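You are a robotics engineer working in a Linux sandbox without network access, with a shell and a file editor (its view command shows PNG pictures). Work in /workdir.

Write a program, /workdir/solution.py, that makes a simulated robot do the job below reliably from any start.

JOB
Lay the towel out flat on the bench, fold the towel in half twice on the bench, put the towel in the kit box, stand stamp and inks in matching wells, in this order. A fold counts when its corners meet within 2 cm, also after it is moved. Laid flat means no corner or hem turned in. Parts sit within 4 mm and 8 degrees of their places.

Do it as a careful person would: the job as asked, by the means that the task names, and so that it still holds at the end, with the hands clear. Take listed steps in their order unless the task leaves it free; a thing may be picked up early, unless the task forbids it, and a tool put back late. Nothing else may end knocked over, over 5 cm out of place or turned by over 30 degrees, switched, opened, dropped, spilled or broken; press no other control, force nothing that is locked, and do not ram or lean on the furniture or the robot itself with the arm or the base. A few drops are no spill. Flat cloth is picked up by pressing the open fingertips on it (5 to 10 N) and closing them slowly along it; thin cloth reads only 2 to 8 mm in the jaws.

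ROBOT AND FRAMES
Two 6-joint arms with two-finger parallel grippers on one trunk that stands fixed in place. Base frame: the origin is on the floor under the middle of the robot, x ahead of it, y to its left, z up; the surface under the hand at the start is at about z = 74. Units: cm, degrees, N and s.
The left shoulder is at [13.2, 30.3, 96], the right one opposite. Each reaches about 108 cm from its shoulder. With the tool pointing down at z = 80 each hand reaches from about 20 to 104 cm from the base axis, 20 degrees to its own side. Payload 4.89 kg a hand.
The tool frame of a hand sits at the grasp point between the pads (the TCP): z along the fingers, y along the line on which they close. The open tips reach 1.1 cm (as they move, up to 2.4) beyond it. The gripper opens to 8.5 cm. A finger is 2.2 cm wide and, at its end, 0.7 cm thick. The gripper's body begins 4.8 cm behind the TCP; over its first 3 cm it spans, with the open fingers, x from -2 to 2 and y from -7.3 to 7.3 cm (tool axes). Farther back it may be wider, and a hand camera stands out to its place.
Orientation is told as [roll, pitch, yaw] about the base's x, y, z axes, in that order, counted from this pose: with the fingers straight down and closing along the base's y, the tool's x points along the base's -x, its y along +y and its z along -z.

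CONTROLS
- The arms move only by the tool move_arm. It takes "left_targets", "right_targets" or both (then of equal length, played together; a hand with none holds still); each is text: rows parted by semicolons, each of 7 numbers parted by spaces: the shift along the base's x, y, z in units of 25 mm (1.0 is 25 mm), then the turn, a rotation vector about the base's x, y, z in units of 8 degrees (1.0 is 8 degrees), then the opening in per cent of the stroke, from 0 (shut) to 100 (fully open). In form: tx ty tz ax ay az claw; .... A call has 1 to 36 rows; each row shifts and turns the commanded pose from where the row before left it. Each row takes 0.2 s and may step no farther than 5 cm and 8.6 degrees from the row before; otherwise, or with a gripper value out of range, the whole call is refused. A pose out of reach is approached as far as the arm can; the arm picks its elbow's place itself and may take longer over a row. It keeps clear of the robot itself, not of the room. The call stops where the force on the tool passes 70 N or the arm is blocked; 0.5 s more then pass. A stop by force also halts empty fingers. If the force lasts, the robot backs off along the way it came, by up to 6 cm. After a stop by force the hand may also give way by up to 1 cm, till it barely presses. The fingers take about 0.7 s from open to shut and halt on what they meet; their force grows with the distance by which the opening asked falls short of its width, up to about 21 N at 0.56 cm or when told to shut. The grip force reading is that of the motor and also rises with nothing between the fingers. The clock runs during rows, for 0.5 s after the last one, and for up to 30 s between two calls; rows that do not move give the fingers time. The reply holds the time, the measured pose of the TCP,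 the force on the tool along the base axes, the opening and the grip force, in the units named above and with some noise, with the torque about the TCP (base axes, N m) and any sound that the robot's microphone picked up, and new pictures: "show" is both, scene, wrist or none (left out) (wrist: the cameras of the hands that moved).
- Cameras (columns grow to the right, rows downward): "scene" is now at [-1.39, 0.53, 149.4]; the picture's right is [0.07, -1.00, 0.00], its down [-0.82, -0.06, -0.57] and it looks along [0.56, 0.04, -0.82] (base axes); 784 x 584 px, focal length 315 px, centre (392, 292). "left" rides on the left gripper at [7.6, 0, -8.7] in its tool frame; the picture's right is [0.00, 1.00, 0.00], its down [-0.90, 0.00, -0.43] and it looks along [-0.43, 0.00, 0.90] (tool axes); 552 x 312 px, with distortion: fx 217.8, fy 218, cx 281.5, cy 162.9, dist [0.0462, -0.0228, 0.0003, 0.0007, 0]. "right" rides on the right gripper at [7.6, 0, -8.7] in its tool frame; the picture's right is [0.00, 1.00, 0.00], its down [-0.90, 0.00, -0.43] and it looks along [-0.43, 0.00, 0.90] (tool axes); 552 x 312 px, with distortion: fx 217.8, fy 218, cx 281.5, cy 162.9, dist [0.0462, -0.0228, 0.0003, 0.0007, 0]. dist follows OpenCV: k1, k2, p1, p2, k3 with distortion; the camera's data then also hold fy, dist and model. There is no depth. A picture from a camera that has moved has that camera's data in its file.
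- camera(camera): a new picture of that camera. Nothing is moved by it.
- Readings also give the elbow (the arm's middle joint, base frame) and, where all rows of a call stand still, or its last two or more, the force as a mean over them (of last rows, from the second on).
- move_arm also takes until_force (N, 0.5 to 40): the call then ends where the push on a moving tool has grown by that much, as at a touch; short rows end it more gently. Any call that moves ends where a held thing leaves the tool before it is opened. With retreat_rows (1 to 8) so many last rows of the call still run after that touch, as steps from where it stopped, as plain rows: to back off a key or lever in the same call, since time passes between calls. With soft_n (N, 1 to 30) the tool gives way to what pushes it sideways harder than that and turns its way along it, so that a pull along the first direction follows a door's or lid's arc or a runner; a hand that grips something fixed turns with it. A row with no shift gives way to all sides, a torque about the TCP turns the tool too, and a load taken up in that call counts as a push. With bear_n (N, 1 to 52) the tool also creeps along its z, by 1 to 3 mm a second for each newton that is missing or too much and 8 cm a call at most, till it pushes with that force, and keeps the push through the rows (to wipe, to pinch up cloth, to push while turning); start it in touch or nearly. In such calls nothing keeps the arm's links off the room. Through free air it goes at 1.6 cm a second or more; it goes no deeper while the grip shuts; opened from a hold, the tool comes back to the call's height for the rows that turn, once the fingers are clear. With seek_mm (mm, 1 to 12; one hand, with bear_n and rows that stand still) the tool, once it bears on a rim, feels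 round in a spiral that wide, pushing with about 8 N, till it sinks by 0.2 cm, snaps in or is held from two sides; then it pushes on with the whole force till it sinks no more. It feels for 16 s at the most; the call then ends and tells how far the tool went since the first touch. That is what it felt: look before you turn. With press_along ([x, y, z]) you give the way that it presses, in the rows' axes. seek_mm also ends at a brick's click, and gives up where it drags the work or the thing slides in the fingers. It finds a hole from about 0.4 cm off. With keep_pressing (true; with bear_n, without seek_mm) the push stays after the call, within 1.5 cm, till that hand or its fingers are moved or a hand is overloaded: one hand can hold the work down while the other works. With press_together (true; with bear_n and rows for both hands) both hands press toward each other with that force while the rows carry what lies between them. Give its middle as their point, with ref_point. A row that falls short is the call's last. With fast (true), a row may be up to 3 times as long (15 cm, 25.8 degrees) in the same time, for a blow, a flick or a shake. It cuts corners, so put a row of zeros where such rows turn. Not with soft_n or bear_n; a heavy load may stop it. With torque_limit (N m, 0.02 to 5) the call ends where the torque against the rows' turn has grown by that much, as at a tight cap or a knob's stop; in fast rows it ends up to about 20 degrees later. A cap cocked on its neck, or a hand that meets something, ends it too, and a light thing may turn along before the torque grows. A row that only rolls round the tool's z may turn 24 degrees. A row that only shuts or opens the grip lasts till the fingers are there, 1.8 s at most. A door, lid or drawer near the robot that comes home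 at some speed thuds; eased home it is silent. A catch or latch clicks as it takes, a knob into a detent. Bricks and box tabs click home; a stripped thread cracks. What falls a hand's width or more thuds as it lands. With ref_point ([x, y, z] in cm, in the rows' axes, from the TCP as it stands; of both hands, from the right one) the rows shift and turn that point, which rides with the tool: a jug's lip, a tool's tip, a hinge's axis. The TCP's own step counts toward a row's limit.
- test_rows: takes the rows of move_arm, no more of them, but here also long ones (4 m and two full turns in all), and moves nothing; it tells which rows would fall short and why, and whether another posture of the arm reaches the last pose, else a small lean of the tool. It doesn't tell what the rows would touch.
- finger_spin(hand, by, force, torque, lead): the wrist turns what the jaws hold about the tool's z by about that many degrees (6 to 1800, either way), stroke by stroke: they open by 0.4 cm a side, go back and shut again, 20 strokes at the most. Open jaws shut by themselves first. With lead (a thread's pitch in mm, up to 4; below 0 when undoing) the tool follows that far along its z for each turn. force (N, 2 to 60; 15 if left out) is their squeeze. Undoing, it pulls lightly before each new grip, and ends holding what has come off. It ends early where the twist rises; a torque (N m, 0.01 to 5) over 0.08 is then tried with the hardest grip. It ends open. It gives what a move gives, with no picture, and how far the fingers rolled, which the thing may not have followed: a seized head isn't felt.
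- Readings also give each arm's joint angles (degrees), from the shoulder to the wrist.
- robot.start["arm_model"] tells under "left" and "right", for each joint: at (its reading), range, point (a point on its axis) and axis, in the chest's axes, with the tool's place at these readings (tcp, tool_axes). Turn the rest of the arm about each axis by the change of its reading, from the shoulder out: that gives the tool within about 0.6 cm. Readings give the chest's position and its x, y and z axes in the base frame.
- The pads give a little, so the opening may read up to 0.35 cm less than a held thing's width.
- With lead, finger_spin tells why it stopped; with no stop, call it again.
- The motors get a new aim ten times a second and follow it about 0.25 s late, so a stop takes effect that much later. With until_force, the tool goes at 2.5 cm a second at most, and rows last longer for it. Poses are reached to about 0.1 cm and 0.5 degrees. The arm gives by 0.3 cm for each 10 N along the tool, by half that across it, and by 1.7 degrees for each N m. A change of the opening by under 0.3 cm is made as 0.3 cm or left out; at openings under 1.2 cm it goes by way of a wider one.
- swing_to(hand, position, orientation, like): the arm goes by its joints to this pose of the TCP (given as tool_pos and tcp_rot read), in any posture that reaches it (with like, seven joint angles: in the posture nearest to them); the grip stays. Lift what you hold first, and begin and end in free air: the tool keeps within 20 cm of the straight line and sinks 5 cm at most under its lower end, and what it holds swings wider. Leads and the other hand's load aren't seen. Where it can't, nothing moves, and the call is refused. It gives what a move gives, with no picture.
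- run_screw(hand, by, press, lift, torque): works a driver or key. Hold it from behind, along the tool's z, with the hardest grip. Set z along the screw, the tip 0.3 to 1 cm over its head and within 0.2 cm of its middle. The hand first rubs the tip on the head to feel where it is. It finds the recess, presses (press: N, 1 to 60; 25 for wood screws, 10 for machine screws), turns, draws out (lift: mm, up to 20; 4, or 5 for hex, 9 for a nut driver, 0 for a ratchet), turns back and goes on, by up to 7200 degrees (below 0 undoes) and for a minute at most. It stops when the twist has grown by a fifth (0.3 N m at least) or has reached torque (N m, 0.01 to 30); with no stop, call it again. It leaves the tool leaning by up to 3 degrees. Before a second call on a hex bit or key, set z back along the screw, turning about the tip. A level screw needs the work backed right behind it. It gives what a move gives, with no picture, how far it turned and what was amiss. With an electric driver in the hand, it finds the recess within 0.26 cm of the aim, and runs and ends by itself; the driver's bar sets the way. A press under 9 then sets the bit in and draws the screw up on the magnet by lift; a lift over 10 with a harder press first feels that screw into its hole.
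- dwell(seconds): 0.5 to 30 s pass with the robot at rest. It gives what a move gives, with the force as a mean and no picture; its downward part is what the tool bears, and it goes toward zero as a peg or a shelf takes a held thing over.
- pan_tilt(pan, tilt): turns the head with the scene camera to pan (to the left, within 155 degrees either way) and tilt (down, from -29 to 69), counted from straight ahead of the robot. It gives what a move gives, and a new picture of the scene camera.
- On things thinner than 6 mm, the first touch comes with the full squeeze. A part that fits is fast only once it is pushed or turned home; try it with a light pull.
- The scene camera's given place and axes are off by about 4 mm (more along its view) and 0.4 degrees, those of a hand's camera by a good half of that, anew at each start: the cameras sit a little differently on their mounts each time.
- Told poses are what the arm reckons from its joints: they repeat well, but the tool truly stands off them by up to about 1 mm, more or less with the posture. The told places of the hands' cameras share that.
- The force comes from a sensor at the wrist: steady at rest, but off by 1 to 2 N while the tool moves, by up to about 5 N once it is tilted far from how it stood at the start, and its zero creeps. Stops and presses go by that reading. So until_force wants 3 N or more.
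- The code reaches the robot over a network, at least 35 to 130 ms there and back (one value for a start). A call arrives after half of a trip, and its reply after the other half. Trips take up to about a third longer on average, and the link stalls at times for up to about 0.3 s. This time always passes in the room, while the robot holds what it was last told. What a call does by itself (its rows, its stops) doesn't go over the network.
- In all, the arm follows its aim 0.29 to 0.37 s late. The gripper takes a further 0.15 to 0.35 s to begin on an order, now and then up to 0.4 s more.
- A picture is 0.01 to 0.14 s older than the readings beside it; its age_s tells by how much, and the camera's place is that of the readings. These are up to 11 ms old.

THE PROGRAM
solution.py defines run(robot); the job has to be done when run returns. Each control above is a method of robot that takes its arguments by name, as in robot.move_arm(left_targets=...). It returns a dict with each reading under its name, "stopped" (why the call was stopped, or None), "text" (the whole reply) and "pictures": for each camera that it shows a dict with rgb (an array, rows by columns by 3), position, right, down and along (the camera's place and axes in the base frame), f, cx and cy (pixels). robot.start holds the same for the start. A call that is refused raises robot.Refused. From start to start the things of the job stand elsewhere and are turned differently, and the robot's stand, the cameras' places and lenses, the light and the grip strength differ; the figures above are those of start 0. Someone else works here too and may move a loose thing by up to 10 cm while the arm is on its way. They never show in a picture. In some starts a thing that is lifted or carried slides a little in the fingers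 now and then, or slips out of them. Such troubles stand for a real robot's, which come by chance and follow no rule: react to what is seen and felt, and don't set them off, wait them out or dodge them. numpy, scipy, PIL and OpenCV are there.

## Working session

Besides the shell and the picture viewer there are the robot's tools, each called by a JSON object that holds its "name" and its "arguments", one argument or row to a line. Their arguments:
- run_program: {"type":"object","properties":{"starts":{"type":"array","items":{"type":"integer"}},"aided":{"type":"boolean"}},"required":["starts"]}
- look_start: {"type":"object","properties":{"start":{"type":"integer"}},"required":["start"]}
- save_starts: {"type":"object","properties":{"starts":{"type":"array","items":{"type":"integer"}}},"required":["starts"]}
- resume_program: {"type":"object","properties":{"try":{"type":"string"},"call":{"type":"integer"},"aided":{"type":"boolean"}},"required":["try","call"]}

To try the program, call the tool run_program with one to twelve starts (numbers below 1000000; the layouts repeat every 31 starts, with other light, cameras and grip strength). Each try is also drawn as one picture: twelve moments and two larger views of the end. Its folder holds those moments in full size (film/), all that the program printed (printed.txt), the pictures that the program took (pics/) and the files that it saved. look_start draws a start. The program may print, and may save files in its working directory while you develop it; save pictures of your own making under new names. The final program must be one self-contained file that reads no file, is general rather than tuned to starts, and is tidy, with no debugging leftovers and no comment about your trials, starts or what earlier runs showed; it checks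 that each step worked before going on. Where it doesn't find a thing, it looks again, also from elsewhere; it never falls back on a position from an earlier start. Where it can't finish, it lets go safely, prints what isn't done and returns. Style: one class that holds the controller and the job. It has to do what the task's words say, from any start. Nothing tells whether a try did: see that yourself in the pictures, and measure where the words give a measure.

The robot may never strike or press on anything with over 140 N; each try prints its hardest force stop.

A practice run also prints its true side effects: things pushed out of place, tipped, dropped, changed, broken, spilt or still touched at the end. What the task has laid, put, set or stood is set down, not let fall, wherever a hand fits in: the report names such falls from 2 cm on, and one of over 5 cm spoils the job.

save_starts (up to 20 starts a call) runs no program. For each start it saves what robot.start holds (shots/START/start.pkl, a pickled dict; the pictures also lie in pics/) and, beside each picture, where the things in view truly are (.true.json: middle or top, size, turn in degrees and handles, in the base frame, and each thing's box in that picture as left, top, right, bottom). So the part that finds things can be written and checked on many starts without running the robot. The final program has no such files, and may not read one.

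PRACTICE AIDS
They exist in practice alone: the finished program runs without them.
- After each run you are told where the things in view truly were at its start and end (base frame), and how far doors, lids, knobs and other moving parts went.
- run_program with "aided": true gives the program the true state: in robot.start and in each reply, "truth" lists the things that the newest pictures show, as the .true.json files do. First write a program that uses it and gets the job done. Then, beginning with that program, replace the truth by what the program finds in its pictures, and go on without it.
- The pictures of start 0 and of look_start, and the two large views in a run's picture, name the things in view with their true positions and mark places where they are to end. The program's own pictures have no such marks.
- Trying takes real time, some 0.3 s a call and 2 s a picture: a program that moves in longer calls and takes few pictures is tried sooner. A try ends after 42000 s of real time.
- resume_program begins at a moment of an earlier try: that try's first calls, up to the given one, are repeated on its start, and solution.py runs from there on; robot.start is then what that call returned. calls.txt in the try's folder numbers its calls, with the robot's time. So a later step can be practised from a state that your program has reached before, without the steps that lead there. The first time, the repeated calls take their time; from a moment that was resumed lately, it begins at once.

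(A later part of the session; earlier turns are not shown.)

```bash
cd /workdir; cat src/00_head.py src/10_arm.py src/20_see.py
```

```text
"""Lay a towel flat, fold it twice, put it in the kit box, then seat the stamp and the inks.

Units are cm, degrees and N, in the base frame.  A hand's pose is six numbers: the point where
its shut fingertips meet, its yaw, and its lean (a level vector toward which the fingers point,
as long as the angle by which they leave the vertical).
"""
from itertools import combinations, permutations, product, takewhile
from types import SimpleNamespace

import cv2
import numpy as np
from scipy import ndimage
from scipy.optimize import least_squares
from scipy.spatial.transform import Rotation

HANDS = ("left", "right")
SIDE = {"left": 1.0, "right": -1.0}
OTHER = {"left": "right", "right": "left"}

BENCH_Z = 74.0
STROKE = 8.5                    # widest opening of the jaws
TIP = 2.4                       # from the TCP to the shut fingertips
WRIST_RANGE = 168.0
MAX_LEAN = 42.0                 # at the bench; with more, the forearm comes down on things
ARM_GAP = 3.5                   # least room between the two arms
ROOM = (15.0, 135.0, -105.0, 115.0)     # x and y bounds of the bench map
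WOOD = np.array([1.17, 1.0, 0.815])     # the bench's colour in a balanced picture
WOOD_WARMTH = 0.35

TOWEL_LONG, TOWEL_SHORT = 47.3, 34.4
TOWEL_DIAGONAL = float(np.hypot(TOWEL_LONG, TOWEL_SHORT))
PAD_LONG, PAD_SHORT = TOWEL_LONG / 2, TOWEL_SHORT / 2      # the towel, folded twice
LAYER = 0.1                     # thickness of the cloth under a fingertip
HOVER = 0.12                    # of a smoothing finger over the cloth, so as not to drag it
OUTLINE_STEP = 0.2
RIM = np.array([(a, b) for a in np.linspace(-0.5, 0.5, 11) for b in np.linspace(-0.5, 0.5, 9)
                if 0.5 in (abs(a), abs(b))])        # points round a unit square
BITES = (2.4, 4.2, 3.2, 5.4)    # how much of a corner a pinch takes in, try after try
TRAIL_WIDTHS = (7, 10, 13, 14, 14, 12, 10, 8, 6)    # room beside a trailed towel, tail to head
FOLDING_ARC = ((0.14, 6.5), (0.42, 12.5), (0.6, 12.5), (0.92, 5.5), (0.95, 1.3), (1.0, 1.2))
FOLDING_BITES = (2.7, 3.2, 2.9, 3.8)
CREASE_BITES = (1.6, 2.2, 2.8)

WELL_PITCH, STAMP_PITCH = 5.4, 5.8
WELL_Z = BENCH_Z + 2.3          # top of the insert that holds the wells
RING_RADIUS = 2.47
CAP_RADIUS = 1.8
POT_HEIGHT = 4.9
STAMP_SIDE, BLOCK_HEIGHT, STAMP_HEIGHT = 3.8, 2.7, 6.3
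KNOB_RADIUS = 1.28
TRAY_Z = BENCH_Z + 0.5          # floor of the tray, and of the box
BOX_HALF, BOX_DEPTH = 14.5, 3.1
BAY_HALVES = np.array([13.8, 10.5])     # of the box's compartment for the towel
INKS = ("red", "yellow", "green", "blue")
PART_HEIGHT = {"stamp": STAMP_HEIGHT, **dict.fromkeys(INKS, POT_HEIGHT)}
GRIP_HEIGHT = {"stamp": BLOCK_HEIGHT, **dict.fromkeys(INKS, 2.4)}    # fingertips above a part's foot


class KitJob:
    """Controls the two arms and carries out the job."""

    def __init__(self, robot):
        self.robot = robot
        self.state = dict(robot.start)
        self.opening = {hand: self.state[hand + "_grip_width"] for hand in HANDS}
        self.arms = {hand: self.measure_arm(robot.start["arm_model"][hand]) for hand in HANDS}
        self.mount_error = {"left": np.zeros(3), "right": np.zeros(3), "scene": np.zeros(3)}
        self.bench = None
        self.box = None
        self.parts = {}
        self.done = []
        self.site = None
        self.towel_near = None
        self.misses = []

    # ------------------------------------------------------------------ small geometry

    @staticmethod
    def unit(vector):
        vector = np.asarray(vector, float)
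        return vector / np.maximum(np.linalg.norm(vector, axis=-1, keepdims=True), 1e-9)

    @staticmethod
    def heading(vector):
        return float(np.degrees(np.arctan2(vector[1], vector[0])))

    @staticmethod
    def toward(degrees):
        return np.array([np.cos(np.radians(degrees)), np.sin(np.radians(degrees))])

    @staticmethod
    def leftward(vector):
        return np.array([-vector[1], vector[0]])

    @staticmethod
    def wrap(degrees, period=360.0):
        return (degrees + period / 2) % period - period / 2

    @staticmethod
    def gap(a, b):
        return float(np.linalg.norm(np.asarray(a)[:2] - np.asarray(b)[:2]))

    @staticmethod
    def at(point, z, yaw, lean=(0.0, 0.0)):
        return np.array([point[0], point[1], z, yaw, lean[0], lean[1]], float)

    @staticmethod
    def shifted(pose, by=(0.0, 0.0), z=None):
        pose = np.array(pose, float)
        pose[:2] += by
        if z is not None:
            pose[2] = z
        return pose

    # ------------------------------------------------------------------ arm model

    def measure_arm(self, model):
        """Link lengths and offsets of one arm, from the robot's own description."""
        points = np.array(model["point"]) + self.state["chest position"]
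        normal = np.array(model["axis"][1])
        base, shoulder, _, elbow, wrist, _, flange = points

        def in_plane(vector):
            return np.linalg.norm(vector - normal * (vector @ normal))

        tcp = np.array(model["tcp"]) + self.state["chest position"]
        knuckle = (flange - wrist) @ model["axis"][5]
        return SimpleNamespace(
            base=base, upper=in_plane(elbow - shoulder), fore=in_plane(wrist - elbow),
            offset=(points[5] - base) @ normal, knuckle=abs(knuckle),
            hand=abs((tcp - wrist) @ model["axis"][6]) + TIP)

    @staticmethod
    def turn_of(pose):
        lean = Rotation.from_rotvec([pose[5], -pose[4], 0.0], degrees=True)
        return lean * Rotation.from_euler("z", pose[3], degrees=True)

    def fingers_of(self, pose):
        angle = np.radians(np.hypot(pose[4], pose[5]))
        return np.append(np.sin(angle) * self.unit(pose[4:6]), -np.cos(angle))

    def pose(self, hand):
        """The hand's present pose, with its yaw counted the way that the wrist can turn."""
        turn = Rotation.from_euler("xyz", self.state[hand + "_tcp_rot"], degrees=True)
        fingers = turn.apply([0.0, 0.0, -1.0])
        lean = np.degrees(np.arccos(np.clip(-fingers[2], -1, 1))) * self.unit(fingers[:2])
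        tip = np.array(self.state[hand + "_tool_pos"]) + TIP * fingers
        pose = self.at(tip, tip[2], 0.0, lean)
        pose[3] = (self.turn_of(pose).inv() * turn).as_rotvec(degrees=True)[2]
        return self.unwound(hand, pose)

    def unwound(self, hand, pose):
        joints = self.posture(hand, pose)
        about = joints.bearing + joints.twist
        return self.at(pose, pose[2], about + self.wrap(pose[3] - about), pose[4:6])

    def posture(self, hand, pose):
        """Where the arm's joints are for a pose, and how much reach it has to spare."""
        arm = self.arms[hand]
        fingers = self.fingers_of(pose)
        knuckle = pose[:3] - arm.hand * fingers
        out = (knuckle - arm.base)[:2]
        skew = np.arcsin(np.clip(arm.offset / np.linalg.norm(out), -1, 1))
        bearing = self.heading(out) - np.degrees(skew)
        ahead = np.append(self.toward(bearing), 0.0)
        normal = np.append(self.toward(bearing + 90), 0.0)
        forward = self.unit(np.cross(fingers, normal))
        corner = knuckle - arm.knuckle * forward
        wrist = corner - arm.offset * normal
        span = np.linalg.norm(wrist - arm.base)
        cosine = (arm.upper ** 2 + span ** 2 - arm.fore ** 2) / (2 * arm.upper * span)
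        rise = np.arctan2(wrist[2] - arm.base[2], (wrist - arm.base) @ ahead)
        rise += np.arccos(np.clip(cosine, -1, 1))
        elbow = arm.base + arm.upper * (np.cos(rise) * ahead + [0.0, 0.0, np.sin(rise)])
        return SimpleNamespace(bearing=bearing, spare=arm.upper + arm.fore - span, elbow=elbow,
                               wrist=wrist, corner=corner, knuckle=knuckle,
                               inboard=arm.offset * normal,
                               cramped=span < 25 or (wrist - arm.base) @ ahead < 15,
                               twist=-self.heading(self.turn_of(pose).inv().apply(forward)))

    def reachable(self, hand, pose):
        return self.posture(hand, pose).spare >= 0.7

    def comfortable(self, hand, pose, spare=1.2):
        """Whether the arm takes a pose neither stretched nor folded up nor wound to its end."""
        joints = self.posture(hand, pose)
        return joints.spare >= spare and abs(joints.twist) < WRIST_RANGE and not joints.cramped

    def leaned(self, hand, pose, way=None):
        """The pose, leaning just as far as the arm needs (outward unless told), else drawn in."""
        if self.reachable(hand, pose):
            return pose
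        outward = self.unit(pose[:2] - self.arms[hand].base[:2])
        way = outward if way is None else way
        along, most = pose[4:6] @ way, np.clip(MAX_LEAN + pose[2] - BENCH_Z - 2, MAX_LEAN, 76)
        room = max(np.sqrt(max(along ** 2 + most ** 2 - pose[4:6] @ pose[4:6], 0)) - along, 0)

        def eased(amount):
            inward, lean = -max(amount - room, 0) * outward, min(amount, room) * way
            return pose + [*inward, 0, 0, *lean]

        low, high = 0.0, room + 30
        for _ in range(9):
            middle = (low + high) / 2
            low, high = (low, middle) if self.reachable(hand, eased(middle)) else (middle, high)
        return eased(high)

    def body(self, hand, pose, opening):
        """Spheres (x, y, z, radius) that cover the arm and its hand."""
        joints, base = self.posture(hand, pose), self.arms[hand].base
        turn = self.turn_of(pose)
        camera_side, closing, back = turn.apply([[-1, 0, 0], [0, 1, 0], [0, 0, 1]])
        tip, inboard = pose[:3], joints.inboard
        limbs = [(base + inboard, joints.elbow + inboard, 7.5),
                 (joints.elbow + inboard, joints.elbow, 7.5),
                 (joints.elbow, joints.wrist, 5.0),
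                 (joints.wrist - 0.1 * inboard, joints.corner, 5.0),
                 (1.2 * joints.corner - 0.2 * joints.knuckle, joints.knuckle, 4.7),
                 (joints.knuckle + 2 * back, tip + 11 * back, 4.7),
                 (tip + 11.5 * back - 2.5 * camera_side, tip + 12 * back + 8 * camera_side, 3.0)]
        for sign in (-1, 1):
            root = tip + 8 * back + sign * (2.5 + 0.3 * opening) * closing
            limbs.append((tip + back + sign * opening / 2 * closing, root, 2.2))
        spheres = []
        for start, end, radius in limbs:
            count = int(np.linalg.norm(end - start) / (0.6 * radius)) + 2
            spheres += [[*centre, radius] for centre in np.linspace(start, end, count)]
        return np.array(spheres)

    def headroom(self, pose, opening):
        """How far a hand, apart from its fingertips, stays above the bench and what is on it."""
        half = opening / 2
        outline = [(1.1, half + 1.3, 3.0), (2.0, half + 3.0, 5.0), (2.0, 6.4 + 0.22 * half, 8.5),
                   (4.3, 2.5, 11.0)]
        points = [(a * x, b * y, z) for x, y, z in outline for a in (-1, 1) for b in (-1, 1)]
        points += [(x, y, z) for x, z in ((-5.5, 10.0), (-9.8, 11.0)) for y in (-2.4, 2.4)]
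        points = pose[:3] + self.turn_of(pose).apply(points)
        floor = np.select([self.depth_in_bay(points) > 1, self.depth_in_box(points) > -1,
                           self.clearance(points) < 1],
                          [TRAY_Z, TRAY_Z + BOX_DEPTH, TRAY_Z + STAMP_HEIGHT], BENCH_Z)
        return float((points[:, 2] - floor).min())

    def room_between(self, poses, opening=4.0):
        """The clear distance between the two arms at these poses."""
        return self.apart(*(self.body(hand, poses[hand], opening) for hand in HANDS))

    @staticmethod
    def apart(first, second):
        distance = np.linalg.norm(first[:, None, :3] - second[None, :, :3], axis=2)
        return float((distance - first[:, None, 3] - second[None, :, 3]).min())

    def cheapest(self, options, opening):
        """Of each hand's options (a pose and a cost), the best that keep the arms apart, or None."""
        for choice in sorted(product(*options.values()), key=lambda both: sum(o.cost for o in both)):
            for hand, option in zip(options, choice):
                if not hasattr(option, "body"):
                    option.body = self.body(hand, option.pose, opening)
            if len(choice) == 1 or self.apart(choice[0].body, choice[1].body) > ARM_GAP:
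                return dict(zip(options, choice))
        return None

    # ------------------------------------------------------------------ motion

    def call(self, control, **arguments):
        reply = getattr(self.robot, control)(**arguments)
        self.state.update(reply)
        return reply

    def send(self, rows, **options):
        targets = {hand + "_targets": "; ".join(" ".join(f"{value:.4f}" for value in row)
                                                for row in own) for hand, own in rows.items()}
        return self.call("move_arm", **targets, **options)

    def rows_along(self, hand, poses):
        turns = Rotation.concatenate([self.turn_of(pose) for pose in poses])
        tcp = poses[:, :3] - TIP * turns.apply([0.0, 0.0, -1.0])
        steps = (turns[1:] * turns[:-1].inv()).as_rotvec(degrees=True)
        claw = np.full(len(steps), np.clip(100 * self.opening[hand] / STROKE, 0, 100))
        return np.column_stack([np.diff(tcp, axis=0) / 2.5, steps / 8, claw])

    def timed(self, paths, step, ease):
        """Turn waypoints into one pose a row, in step for both hands and smoothed over `ease`."""
        routes = {}
        for hand, waypoints in paths.items():
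            stops = [self.pose(hand)]
            stops += [self.unwound(hand, self.leaned(hand, pose)) for pose in waypoints]
            legs = [np.linspace(a, b, 13)[1:] for a, b in zip(stops, stops[1:])]
            routes[hand] = np.array(stops[:1] + [self.leaned(hand, p) for p in np.vstack(legs)])
        effort = 1e-6
        for hand, route in routes.items():
            rows = self.rows_along(hand, route)
            effort = np.maximum(effort, np.linalg.norm(rows[:, :3], axis=1) * 2.5 / step)
            effort = np.maximum(effort, np.linalg.norm(rows[:, 3:6], axis=1))
        clock = np.concatenate([[0.0], np.cumsum(effort)])
        ticks = np.linspace(0.0, clock[-1], int(np.ceil(clock[-1])) + 1)
        ticks = np.pad(ticks, ease - 1, mode="edge")
        window = np.ones(ease) / ease
        return {hand: np.column_stack([np.convolve(np.interp(ticks, clock, column), window, "valid")
                                       for column in route.T]) for hand, route in routes.items()}

    def move(self, paths, step=4.5, ease=2, opening=None, **options):
        """Lead each hand through its waypoints.  True if nothing stopped it and it got there."""
        if opening is not None:
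            self.opening.update({hand: opening for hand in paths})
        routes = self.timed(paths, step, ease)
        for first in range(0, len(next(iter(routes.values()))) - 1, 35):
            rows = {}
            for hand, route in routes.items():
                part = route[first + 1:first + 36]
                part = part + np.outer(np.linspace(1, 0, len(part) + 1)[1:],
                                       self.pose(hand) - route[first])
                rows[hand] = self.rows_along(hand, np.vstack([self.pose(hand), part, part[-1]]))
            try:
                if self.send(rows, **options)["stopped"]:
                    return False
            except self.robot.Refused:
                return False
        return all(np.linalg.norm(self.pose(hand)[:3] - route[-1, :3]) < 1.5
                   for hand, route in routes.items())

    def go(self, paths, **options):
        """A move that has to arrive."""
        if not self.move(paths, **options):
            raise RuntimeError(self.state["stopped"] or "a hand did not get to its place")

    def set_jaws(self, hands, opening):
        self.opening.update({hand: opening for hand in hands})
        self.send({hand: [[0, 0, 0, 0, 0, 0, 100 * opening / STROKE]] for hand in hands})

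    def width(self, hand):
        return self.state[hand + "_grip_width"]

    def risen(self, hand, z):
        """The hand's pose, upright and at least this high."""
        pose = self.pose(hand)
        return self.at(pose, max(pose[2], z), pose[3])

    def travel(self, goals, over=BENCH_Z + 12, **options):
        """Take empty hands to their goals, high enough to pass over all that is on the bench."""
        def paths():
            return {hand: [self.risen(hand, over), self.shifted(goal, z=max(goal[2], over)), goal]
                    for hand, goal in goals.items()}

        if len(goals) == 1:
            self.make_way(*paths().popitem())
        if not self.move(paths(), **options):
            if self.state["stopped"]:
                raise RuntimeError(self.state["stopped"])
            self.park(*(hand for hand in HANDS if hand not in self.holding()))
            self.go(paths(), **options)

    def make_way(self, hand, waypoints):
        """Park the idle arm if it stands in the way of the working one."""
        idle, stops = OTHER[hand], [self.pose(hand), *waypoints]
        poses = np.vstack([np.linspace(a, b, 5) for a, b in zip(stops, stops[1:])])
        room = min(self.room_between({hand: self.leaned(hand, pose), idle: self.pose(idle)}, STROKE)
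                   for pose in poses)
        if room < 6 and idle not in self.holding():
            self.park(idle)

    def parked(self, hand):
        aside = 14.0 if hand == "left" else 4.0
        return self.at(self.arms[hand].base[:2] + [42.0, aside], BENCH_Z + 26, 0.0)

    def park(self, *hands):
        self.go({hand: [self.risen(hand, BENCH_Z + 14), self.parked(hand)] for hand in hands})

    def workable(self, hand, pose, opening):
        """Whether a hand can take a pose over the bench while the other one is parked."""
        poses = {hand: pose, OTHER[hand]: self.parked(OTHER[hand])}
        return (self.comfortable(hand, pose, 0.7) and self.headroom(pose, opening) > 0.5
                and self.room_between(poses) > ARM_GAP)

    # ------------------------------------------------------------------ cameras

    def picture(self, camera):
        return self.prepared(camera, self.call("camera", camera=camera)["pictures"][camera])

    def prepared(self, camera, raw):
        """A picture with its corrected camera, and a mask of the pixels that aren't robot."""
        axes = np.array([raw["right"], raw["down"], raw["along"]], float)
        picture = SimpleNamespace(
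            rgb=self.balanced(raw["rgb"]), axes=axes,
            position=np.asarray(raw["position"]) + self.mount_error[camera] @ axes,
            focal=np.array([raw["f"], raw.get("fy", raw["f"])]),
            centre=np.array([raw["cx"], raw["cy"]]) - 0.5, dist=raw.get("dist", np.zeros(5)))
        picture.clear = np.ones(picture.rgb.shape[:2], np.uint8)
        ball = self.unit([point for point in np.ndindex(3, 3, 3) if point != (1, 1, 1)]
                         - np.ones(3))
        for hand in HANDS:
            if hand == camera:
                solids = self.own_fingers(hand)
            else:
                solids = [sphere[:3] + 1.25 * sphere[3] * ball
                          for sphere in self.body(hand, self.pose(hand), self.width(hand))]
            for solid in solids:
                pixels = self.project(picture, solid)
                pixels = pixels[np.isfinite(pixels).all(axis=1)].astype(np.int32)
                if len(pixels) > 2:
                    cv2.fillConvexPoly(picture.clear, cv2.convexHull(pixels), 0)
        return picture

    def balanced(self, rgb):
        """The picture with its colour cast taken out, so that wood always looks alike."""
        rgb = np.array(rgb, np.float32)
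        red, green, blue = np.moveaxis(rgb, -1, 0)
        unclipped = green * np.minimum((green + 4) / (blue + 4), 1.2)
        red += np.clip((red - 240) / 12, 0, 1) * np.maximum(unclipped - red, 0)
        some = rgb[::3, ::3].reshape(-1, 3)
        warmth = self.warmth(some)
        wood = some[(warmth > 0.16) & (warmth < 0.62) & (some[:, 1] > 70)]
        if len(wood) < 600:
            return rgb
        return rgb * np.float32(WOOD / np.median(wood / wood[:, 1:2], axis=0))

    def own_fingers(self, hand):
        """Corner points of convex solids that cover a hand's fingers, for its own camera."""
        pose, half = self.pose(hand), self.width(hand) / 2
        short = self.shortening(2 * half)
        pad = [(half - 0.25, short - 0.25), (half + 1.2, short - 0.25),
               (half - 0.25, short + 4), (half + 2.0, short + 4)]
        link = [(half - 0.8, short + 3.5), (half + 4.2, short + 3.2), (half + 4.2, 9), (-0.1, 9)]
        return [pose[:3] + self.turn_of(pose).apply([(x, sign * y, z) for y, z in outline
                                                     for x in (-depth, depth)])
                for sign in (-1, 1) for outline, depth in ((pad, 1.3), (link, 2.1))]

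    @staticmethod
    def project(picture, points):
        """Pixels of base-frame points; NaN for those far outside the view."""
        local = (np.asarray(points, float) - picture.position) @ picture.axes.T
        depth = np.where(local[..., 2] > 0.5, local[..., 2], np.nan)
        x, y = local[..., 0] / depth, local[..., 1] / depth
        k1, k2, p1, p2, k3 = picture.dist
        r = np.minimum(x * x + y * y, 2.6)
        gain = 1 + r * (k1 + r * (k2 + r * k3))
        bent = np.stack([x * gain + 2 * p1 * x * y + p2 * (r + 2 * x * x),
                         y * gain + 2 * p2 * x * y + p1 * (r + 2 * y * y)], axis=-1)
        return picture.centre + picture.focal * np.clip(bent, -30, 30)

    def sample(self, picture, points):
        """The colours that a picture shows at a 2-D array of points, and which it really sees."""
        pixels = np.nan_to_num(self.project(picture, points), nan=-9.0).astype(np.float32)
        rgb = cv2.remap(picture.rgb, pixels, None, cv2.INTER_LINEAR, borderMode=cv2.BORDER_REPLICATE)
        return rgb, cv2.remap(picture.clear, pixels, None, cv2.INTER_NEAREST) > 0

    @staticmethod
    def grid(bounds, cell, z):
        """A level raster of points: rows run along x and columns along y."""
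        x, y = np.mgrid[bounds[0]:bounds[1]:cell, bounds[2]:bounds[3]:cell]
        return SimpleNamespace(origin=np.array([bounds[0], bounds[2]]), cell=cell,
                               points=np.dstack([x, y, np.full_like(x, z)]))

    def grid_around(self, point, half, cell, z):
        return self.grid((point[0] - half, point[0] + half, point[1] - half, point[1] + half),
                         cell, z)

    @staticmethod
    def read(grid, layer, points):
        """Values of a raster at base-frame points."""
        index = (np.asarray(points)[..., :2] - grid.origin) / grid.cell
        values = ndimage.map_coordinates(layer, index.reshape(-1, 2).T, order=1, mode="nearest")
        return values.reshape(index.shape[:-1])

    @staticmethod
    def warmth(rgb):
        """Red over blue, in logs: high on wood, near zero on the towel, below it on stripes."""
        return np.log((rgb[..., 0] + 4.0) / (rgb[..., 2] + 4.0))

    @staticmethod
    def ink_strength(rgb, ink):
        """How strongly each pixel shows an ink's colour; above zero counts as that colour."""
        red, green, blue = np.moveaxis(np.log(rgb + 12.0), -1, 0)
        return {"red": np.minimum(red - green - 0.36, 1.5 * (red - green) - (red - blue) - 0.05),
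                "yellow": np.minimum(2 * green - blue - red - 0.18, red - green + 0.12),
                "green": np.minimum(green - red - 0.09, 3 * (green - blue) - 0.15),
                "blue": np.minimum(blue - red - 0.25, 3 * (blue - green) - 0.3)}[ink]

    @staticmethod
    def disc(radius):
        return cv2.getStructuringElement(cv2.MORPH_ELLIPSE, (2 * radius + 1, 2 * radius + 1))

    def tidied(self, mask, opened, closed=0):
        mask = cv2.morphologyEx(mask.astype(np.uint8), cv2.MORPH_CLOSE, self.disc(closed))
        return cv2.morphologyEx(mask, cv2.MORPH_OPEN, self.disc(opened)) > 0

    @staticmethod
    def largest(mask, weight=None):
        labels, count = ndimage.label(mask)
        if not count:
            return np.zeros(mask.shape, bool)
        sizes = ndimage.sum(mask if weight is None else weight, labels, range(1, count + 1))
        return labels == 1 + np.argmax(sizes)

    def fingertip_pixels(self, picture):
        """Middle column, spacing and top row of the wide-open fingertips; None if unclear."""
        found = []
        for sign in (-1, 1):
            column, row = (picture.centre + [76 * sign, 38]).astype(int)
            patch = picture.rgb[row - 25:row + 40, column - 30:column + 30]
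            shade = cv2.GaussianBlur(1.6 * patch[..., 0] - patch[..., 2], (0, 0), 0.7)
            shade = cv2.resize(shade, None, fx=4, fy=4, interpolation=cv2.INTER_CUBIC)
            dark = self.largest(self.tidied(shade < np.percentile(shade, [10, 70]).mean(), 4))
            x, y, wide, _ = cv2.boundingRect(dark.astype(np.uint8))
            found.append((column - 30.5 + (x + wide * (sign < 0)) / 4, row - 25.5 + y / 4, y))
        (u0, v0, top0), (u1, v1, top1) = found
        if abs(v0 - v1) > 1.6 or abs(u1 - u0 - 151) > 12 or min(top0, top1) < 8:
            return None
        return (u0 + u1) / 2, u1 - u0, (v0 + v1) / 2

    def calibrate(self, hand, pictures):
        """Find how a hand's camera sits on its mount from where it sees its own fingertips."""
        seen = [tips for tips in map(self.fingertip_pixels, pictures) if tips]
        if not seen:
            return
        column, spacing, row = np.median(seen, axis=0)
        focal, centre = pictures[0].focal, pictures[0].centre
        depth = STROKE * focal[0] / spacing
        self.mount_error[hand] = np.array([(centre[0] - column) / focal[0] * depth,
                                           1.76 - (row - centre[1]) / focal[1] * (depth - 0.6),
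                                           12.25 - depth])

    def viewpoint(self, hand, target, distance, yaws):
        """The most upright pose whose camera has the target in view, clear of the fingers."""
        outward = self.unit(target[:2] - self.arms[hand].base[:2])
        for lean in range(0, 75, 3):
            for yaw in yaws:
                pose = self.at(target, 0.0, yaw, lean * outward)
                sight, mount = self.turn_of(pose).apply([[0.15, 0, -0.99], [-7.6, 0, 8.7 + TIP]])
                pose[:3] = np.append(target[:2], BENCH_Z) - distance * sight - mount
                pose[2] = max(pose[2], BENCH_Z + 9)
                if self.comfortable(hand, pose):
                    return pose
        return pose
```

```bash
cd /workdir; cat src/30_survey.py src/40_towel_see.py
```

```text
    # ------------------------------------------------------------------ the bench

    def survey(self):
        self.bench = self.map_room()
        self.towel_near = self.bench.towel
        self.find_kit(self.bench.kit)
        self.mark_obstacles()
        self.site = self.choose_site()

    def map_room(self):
        """Map the bench with all cameras, from more places until it shows the towel and the kit."""
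        pictures = {camera: [self.picture(camera)] for camera in (*HANDS, "scene")}
        for ahead, spread, pan in ((60.0, 0.0, 25.0), (66.0, 12.0, -25.0), (52.0, -8.0, 50.0)):
            places = {hand: (ahead, self.robot.start[hand + "_tool_pos"][1] + 6) for hand in HANDS}
            places["left"] += np.array([0, spread])
            self.travel({hand: self.at(places[hand], BENCH_Z + 42, -70 * SIDE[hand])
                         for hand in HANDS}, opening=STROKE)
            reply = self.call("pan_tilt", pan=pan, tilt=48.0)
            pictures["scene"].append(self.prepared("scene", reply["pictures"]["scene"]))
            for hand in HANDS:
                pictures[hand].append(self.picture(hand))
                self.calibrate(hand, pictures[hand])
            bench = self.map_bench(sum(pictures.values(), []))
            if bench.towel is not None and bench.kit is not None:
                return bench
        raise RuntimeError("the towel or the kit is nowhere to be seen")

    def map_bench(self, pictures):
        """Join pictures into a top view: the bench top, the towel, the kit and other things."""
        grid = self.grid(ROOM, 0.5, BENCH_Z)
        seen, cold, vivid, inked = (np.zeros(grid.points.shape[:2]) for _ in range(4))
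        for picture in pictures:
            rgb, valid = self.sample(picture, grid.points)
            rgb = cv2.GaussianBlur(rgb, (0, 0), 0.7)
            warmth = self.warmth(rgb)
            seen += valid
            cold += valid & (warmth < WOOD_WARMTH - 0.18)
            vivid += valid & (warmth > WOOD_WARMTH + 0.35)
            inked += valid & (np.maximum(self.ink_strength(rgb, "red"),
                                         self.ink_strength(rgb, "green")) > 0)
        wooden = self.largest(self.tidied((seen > 0) & (cold <= 0.25 * seen), 7))
        inside = self.inside_edges(grid, wooden)
        heap = self.largest(self.tidied((inside > 1.5) & (cold > 0.6 * seen), 2))
        kit = (inked > 0) & (inside > 1.5)
        return SimpleNamespace(
            grid=grid, inside=inside,
            clutter=self.tidied((vivid > 0.5 * seen) & (inside > 1.5), 2),
            towel=grid.points[heap][:, :2].mean(axis=0) if heap.sum() > 250 else None,
            kit=np.median(grid.points[kit][:, :2], axis=0) if kit.sum() > 40 else None)

    def inside_edges(self, grid, wooden):
        """For each cell, how far it lies inside the rectangle that fits the wooden top."""
        if not wooden.any():
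            return np.zeros(wooden.shape)
        points = grid.points[..., :2]
        rim = points[wooden & ~ndimage.binary_erosion(wooden)]
        rim = rim[(rim[:, 0] < ROOM[1] - 2) & (rim[:, 1] > ROOM[2] + 2)]

        def crowding(angle):
            counts = [np.bincount((rim @ self.toward(angle + turn) + 300).astype(int))
                      for turn in (0, 90)]
            return sum((count ** 2).sum() for count in counts)

        angle = max(np.arange(-45, 45, 0.5), key=crowding)
        inside = points[..., 0] - ROOM[0] - 5
        for turn in (0, 90, 180, 270):
            way = self.toward(angle + turn)
            counts, edges = np.histogram(points[wooden] @ way, np.arange(-200.25, 200, 0.5))
            counts = ndimage.uniform_filter1d(counts.astype(float), 3)
            edge = edges[1:][counts > 0.3 * np.percentile(counts[counts > 1], 75)].max()
            inside = np.minimum(inside, edge - points @ way + 1.2 * min(way[0], 0))
        return inside

    def round_things(self, picture, grid, ink, radius, hollow):
        """Middles of an ink's rings (hollow) or caps that a picture shows on a level plane."""
        rgb, valid = self.sample(picture, grid.points)
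        strength = cv2.GaussianBlur(self.ink_strength(rgb, ink), (0, 0), 0.08 / grid.cell)
        mask = ((strength > 0) & valid).astype(np.float32)
        reach = int((radius + 0.7) / grid.cell)
        distance = grid.cell * np.hypot(*np.mgrid[-reach:reach + 1, -reach:reach + 1])
        filled = (distance < radius - 0.1) & (distance > (radius - 0.55) * hollow - 0.01)
        around = (distance > radius + 0.25) & (distance < radius + 0.7)
        core = distance < 1.3
        kernel = filled / filled.sum() - 0.6 * around / around.sum() - hollow * core / core.sum()
        match = cv2.filter2D(mask, -1, kernel.astype(np.float32), borderType=cv2.BORDER_CONSTANT)
        match = cv2.GaussianBlur(match, (0, 0), 0.1 / grid.cell)
        best = np.unravel_index(match.argmax(), match.shape)
        return grid.points[best][:2] if match[best] > (0.45 if hollow else 0.62) else None

    def box_in(self, picture, near):
        """The kit box, placed by its rings or the pots in them; None unless three show."""
        low, high = (self.grid_around(near, 28, 0.1, z) for z in (WELL_Z, TRAY_Z + POT_HEIGHT - 0.4))
        rings = {rank: self.round_things(picture, high, ink, CAP_RADIUS, False) if ink in self.done
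                 else self.round_things(picture, low, ink, RING_RADIUS, True)
                 for rank, ink in enumerate(INKS)}
        rings = {rank: ring for rank, ring in rings.items() if ring is not None}
        if len(rings) < 3:
            return None
        slope, first = np.polyfit(list(rings), list(rings.values()), 1)
        if (abs(np.linalg.norm(slope) - WELL_PITCH) > 0.3
                or any(self.gap(first + rank * slope, ring) > 0.4 for rank, ring in rings.items())):
            return None
        along = -self.unit(slope)
        across = self.leftward(along)
        middle = first + 1.5 * slope
        wells = {ink: middle + (1.5 - rank) * WELL_PITCH * along for rank, ink in enumerate(INKS)}
        wells["stamp"] = wells["red"] + STAMP_PITCH * along
        centre = wells["yellow"] + 0.2 * along + 10.9 * across
        return SimpleNamespace(along=along, across=across, wells=wells, centre=centre,
                               bay=centre + 3.3 * across)

    def views_over(self, near):
        """Pictures of the bench round a point, by the right hand from one place after another."""
        for aside, distance, yaw in (((0, 0), 40, 90), ((0, -10), 50, 90), ((-6, 4), 46, 45),
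                                     ((6, 10), 54, 90)):
            self.travel({"right": self.viewpoint("right", near + aside, distance, [yaw])})
            yield self.picture("right")

    def find_kit(self, near):
        """Place the box and the pots; the stamp is first looked for amid the pots."""
        for picture in self.views_over(near):
            self.box = self.box or self.box_in(picture, near)
            grid = self.grid_around(near, 32, 0.1, TRAY_Z + POT_HEIGHT)
            for ink in INKS:
                cap = self.round_things(picture, grid, ink, CAP_RADIUS, False)
                if cap is not None:
                    self.parts.setdefault(ink, cap)
            if self.box and len(self.parts) == len(INKS):
                self.parts["stamp"] = np.median(list(self.parts.values()), axis=0)
                return
        raise RuntimeError("the kit box or a pot was not found")

    def find_box(self):
        near = self.box.wells["yellow"]
        for picture in self.views_over(near):
            box = self.box_in(picture, near)
            if box:
                self.box = box
                return
        raise RuntimeError("the kit box was not found")

    def depth_in_box(self, points):
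        axes = np.column_stack([self.box.along, self.box.across])
        return BOX_HALF - np.abs((points[..., :2] - self.box.centre) @ axes).max(axis=-1)

    def depth_in_bay(self, points):
        axes = np.column_stack([self.box.along, self.box.across])
        return (BAY_HALVES - np.abs((points[..., :2] - self.box.bay) @ axes)).min(axis=-1)

    def mark_obstacles(self):
        """Add to the map how far each cell is from the box, the tray and other things."""
        points = self.bench.grid.points[..., :2]
        taken = self.bench.clutter | (self.depth_in_box(points) > 0)
        pots = np.array(list(self.parts.values()))
        axes = np.linalg.svd(pots - pots.mean(axis=0))[2].T
        taken |= ((points @ axes > (pots @ axes).min(axis=0) - [2.8, 3.5])
                  & (points @ axes < (pots @ axes).max(axis=0) + [2.8, 3.5])).all(axis=2)
        self.bench.clear = self.bench.grid.cell * (ndimage.distance_transform_edt(~taken)
                                                   - ndimage.distance_transform_edt(taken))

    def clearance(self, points):
        return self.read(self.bench.grid, self.bench.clear, points)

    def on_bench(self, points):
        return self.read(self.bench.grid, self.bench.inside, points)

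    def choose_site(self):
        """The free part of the bench where both hands get at the spread towel best."""
        centres = self.bench.grid.points[::2, ::2, :2].reshape(-1, 2)
        centres = centres[np.minimum(self.clearance(centres), self.on_bench(centres)) > 16]
        if not len(centres):
            raise RuntimeError("there is no room to spread the towel")
        best = None
        for angle in range(-45, 46, 5):
            ahead, left = self.toward(angle), self.toward(angle + 90)
            outline = centres[:, None] + RIM * [TOWEL_LONG, TOWEL_SHORT] @ [left, ahead]
            margins = [self.clearance(outline).min(axis=1) - 1.5,
                       self.on_bench(outline).min(axis=1) - 3.5]
            for hand in HANDS:
                side = centres + SIDE[hand] * (TOWEL_LONG / 2 - 1) * left
                near, far = (side + way * (TOWEL_SHORT / 2 - 1) * ahead for way in (-1, 1))
                x, y = (near - self.arms[hand].base[:2]).T
                margins += [self.clearance(near) - 4.0, 31 + 29 * SIDE[hand] * np.arctan2(y, x)]
                margins += [0.6 * (103.0 - np.linalg.norm(corner - self.arms[hand].base[:2], axis=1))
                            for corner in (near, far)]
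            score = -np.exp(-0.6 * np.array(margins)).sum(axis=0) - 1e-4 * abs(angle)
            if best is None or score.max() > best.score:
                best = SimpleNamespace(score=score.max(), centre=centres[score.argmax()],
                                       ahead=ahead, left=left, angle=float(angle))
        return best

    def on_site(self, ahead, left):
        return self.site.centre + ahead * self.site.ahead + left * self.site.left

    # ------------------------------------------------------------------ seeing the towel

    def cloth_layers(self, picture):
        """The picture repainted in three layers: what is not wood, what surely is, and the stripes."""
        rgb = cv2.GaussianBlur(picture.rgb, (0, 0), 0.9)
        warmth = self.warmth(rgb)
        calm = cv2.GaussianBlur(warmth, (0, 0), 1.0)
        wood = ndimage.binary_erosion(calm > WOOD_WARMTH - 0.11)
        seeds = np.int32(wood + 2 * ndimage.binary_erosion(calm < WOOD_WARMTH - 0.28))
        relief = np.dstack([100 + 350 * warmth, 120 * np.log(rgb[..., 2] + 30) - 430, 0 * warmth])
        labels = cv2.watershed(np.uint8(np.clip(relief, 0, 255)), seeds)[1:-1, 1:-1]
        cloth = np.pad((labels == 2) + 0.5 * (labels < 0), 1, mode="edge")
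        layers = np.float32(np.dstack([cloth, wood, np.log(picture.rgb[..., 0] + 10)]))
        return SimpleNamespace(**{**vars(picture), "rgb": layers})

    def silhouette(self, pictures, near, half, cell):
        """The towel's outline from above, and where it runs out of sight; None if it isn't seen."""
        grid = self.grid_around(near, half, cell, BENCH_Z + 0.25)
        inside = self.on_bench(grid.points)
        cloth, weights, weave = 0.0, 0.0, 0.0
        for picture in pictures:
            layers, valid = self.sample(self.cloth_layers(picture), grid.points)
            top = np.uint8(inside > 3.5)
            wood = cv2.findNonZero(np.uint8(valid & (layers[..., 1] > 0.5) & (inside > -4)))
            if wood is not None:
                cv2.fillConvexPoly(top, cv2.convexHull(wood), 1)
            ray = grid.points - picture.position
            weight = valid * ray[..., 2] ** 4 / (ray ** 2).sum(axis=2) ** 4
            cloth += weight * layers[..., 0] * top
            weights += weight
            weave += weight * self.weave_of(layers, cell)
        mask = ndimage.binary_fill_holes(self.largest(self.tidied(cloth > 0.5 * weights, 1, 1)))
        area = mask.sum() * cell ** 2
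        if area < 0.7 * half:
            return None
        contour = max(cv2.findContours(np.uint8(mask), cv2.RETR_EXTERNAL, cv2.CHAIN_APPROX_NONE)[0],
                      key=len)[:, 0, ::-1]
        outline = self.evened(grid.origin + cell * contour)
        unseen = np.pad(weights[1:-1, 1:-1] == 0, 1, constant_values=True)
        unseen = np.float32(ndimage.binary_dilation(unseen, iterations=4))
        return SimpleNamespace(outline=outline, cut=self.read(grid, unseen, outline) > 0, area=area,
                               centre=grid.points[mask][:, :2].mean(axis=0), grid=grid,
                               weave=ndimage.gaussian_filter(weave, 1.5 / cell))

    def weave_of(self, layers, cell):
        """Which way the stripes run, as complex numbers whose phase is four times their angle."""
        slope = np.dstack(np.gradient(cv2.GaussianBlur(layers[..., 2], (0, 0), 0.2 / cell))) @ [1, 1j]
        within = cv2.erode(np.uint8(layers[..., 0] > 0.5), self.disc(round(0.9 / cell)))
        return within * abs(slope) * np.exp(4j * np.angle(slope))

    def runs_with_weave(self, shape, start, end):
        """Near 1 if the stripes beside a line follow it all the way, as by an uncovered hem."""
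        line, aside = np.linspace(start, end, 24)[3:-3], self.leftward(self.unit(end - start))
        weave = self.read(shape.grid, shape.weave, [line + 2.5 * aside, line - 2.5 * aside])
        agreement = weave * np.exp(-4j * np.radians(self.heading(end - start)))
        return float((agreement.real / (abs(weave) + 0.03 * abs(weave).max() + 1e-30)).mean(axis=1).max())

    @staticmethod
    def evened(contour):
        """A closed contour, smoothed, running anticlockwise in even steps."""
        if cv2.contourArea(np.float32(contour), oriented=True) < 0:
            contour = contour[::-1]
        contour = ndimage.gaussian_filter1d(contour, 1.0, axis=0, mode="wrap")
        contour = np.vstack([contour, contour[0]])
        way = np.concatenate([[0], np.cumsum(np.linalg.norm(np.diff(contour, axis=0), axis=1))])
        steps = np.arange(0, way[-1], OUTLINE_STEP)
        return np.column_stack([np.interp(steps, way, column) for column in contour.T])

    def tips_of(self, shape):
        """The points of an outline, each with its outward way and how like a corner it is."""
        def arms(length):
            count = round(length / OUTLINE_STEP)
            return (self.unit(np.roll(shape.outline, sign * count, axis=0) - shape.outline)
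                    for sign in (1, -1))

        def angles(length):
            back, on = arms(length)
            return np.degrees(np.arctan2(*back.T[::-1]) - np.arctan2(*on.T[::-1])) % 360

        angle = (angles(1.4) + angles(3.0)) / 2
        out = self.unit(np.subtract(*arms(3.0)) @ [[0, 1], [-1, 0]])
        span = round(5 / OUTLINE_STEP)
        peaks = ((angle == ndimage.minimum_filter1d(angle, span, mode="wrap")) & (angle < 160)
                 & ~ndimage.maximum_filter1d(shape.cut, span, mode="wrap"))
        return [SimpleNamespace(point=shape.outline[i], out=out[i], angle=angle[i], turn=0.0,
                                blunt=np.clip((0.6 * angle[i] + 0.4 * wide - 100) / 25, 0, 3))
                for i, wide in zip(np.flatnonzero(peaks), angles(8.0)[peaks])]

    def look_at(self, target, distance, yaws=(-90, 0, 90)):
        """A picture of a place on the bench, by the left hand unless that is far from it."""
        spans = {hand: self.gap(target, self.arms[hand].base) for hand in HANDS}
        hand = "left" if 30 < spans["left"] < max(85, spans["right"] + 8) else "right"
        self.travel({hand: self.viewpoint(hand, target, distance, yaws)}, opening=STROKE)
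        return self.picture(hand)

    def find_towel(self, distance=52):
        """The whole outline of the towel, from as many pictures as that takes."""
        near = self.towel_near
        for attempt in range(2):
            pictures, target = [], near + [0.0, (distance - 36) / 2]
            for _ in range(4):
                pictures.append(self.look_at(target, distance))
                shape = self.silhouette(pictures, near, 55, 0.15)
                if shape is None or shape.cut.sum() < 4:
                    break
                hidden = shape.outline[shape.cut]
                worst = max(hidden, key=lambda p: min(self.gap(p, one.position) for one in pictures))
                target = 0.7 * worst + 0.3 * shape.centre
            if shape is not None:
                self.towel_near = shape.centre
                return shape
            near = self.map_room().towel
        raise RuntimeError("the towel was not found")

    def box_round(self, shape):
        """The rectangle along an outline's sides, anticlockwise from far left, and its flaws."""
        outline = shape.outline
        rough = self.evened_corners(cv2.boxPoints(cv2.minAreaRect(np.float32(outline))))
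        sides = []
        for start, end in zip(rough, np.roll(rough, -1, axis=0)):
            along = self.unit(end - start)
            way, depth = ((outline - start) @ np.column_stack([along, self.leftward(along)])).T
            own = outline[(way > 3) & (way < self.gap(start, end) - 3) & (depth < depth.max() / 2)]
            if len(own) < 10:
                return None
            sides.append(cv2.fitLine(np.float32(own), cv2.DIST_HUBER, 0.2, 0.01, 0.01).reshape(2, 2))
        corners = np.array([self.crossing(sides[i - 1], sides[i]) for i in range(4)])
        far_left = (corners - shape.centre) @ (self.site.ahead + 0.6 * self.site.left)
        corners = np.roll(corners, -far_left.argmax(), axis=0)
        strays = [cv2.pointPolygonTest(np.float32(corners), tuple(point), True) for point in outline]
        return SimpleNamespace(
            corners=corners, sides=np.linalg.norm(np.roll(corners, -1, axis=0) - corners, axis=1),
            missing=np.array([np.linalg.norm(outline - corner, axis=1).min() for corner in corners]),
            stray=np.abs(strays).max())

    @staticmethod
    def evened_corners(corners):
        return corners if cv2.contourArea(corners, oriented=True) > 0 else corners[::-1]

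    @staticmethod
    def crossing(first, second):
        """Where two lines, each a direction and a point, meet."""
        way = np.linalg.lstsq(np.column_stack([first[0], -second[0]]), second[1] - first[1],
                              rcond=None)[0]
        return np.array(first[1] + way[0] * first[0], float)

    def corners_of(self, shape):
        """The corners of the rectangle round an outline, as tips by side and by hand."""
        box, corners = self.box_round(shape), {"near": {}, "far": {}}
        if box is None:
            raise RuntimeError("the towel has lost its shape")
        for rank, (side, hand) in enumerate((("far", "left"), ("near", "left"),
                                             ("near", "right"), ("far", "right"))):
            before, point, after = box.corners[(rank + np.arange(-1, 2)) % 4]
            aside, ahead = self.unit(point - np.roll([before, after], rank, axis=0))
            corners[side][hand] = SimpleNamespace(point=point, aside=aside, ahead=ahead,
                                                  out=self.unit(aside + ahead),
                                                  missing=box.missing[rank])
        return corners

    def misfit(self, shape, deep, wide):
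        """How far an outline is from a rectangle of this size on the site: in sides, in corners."""
        box = self.box_round(shape)
        if box is None:
            return np.inf, np.inf
        return abs(box.sides - [deep, wide, deep, wide]).max(), max(box.stray, box.missing.max())
```

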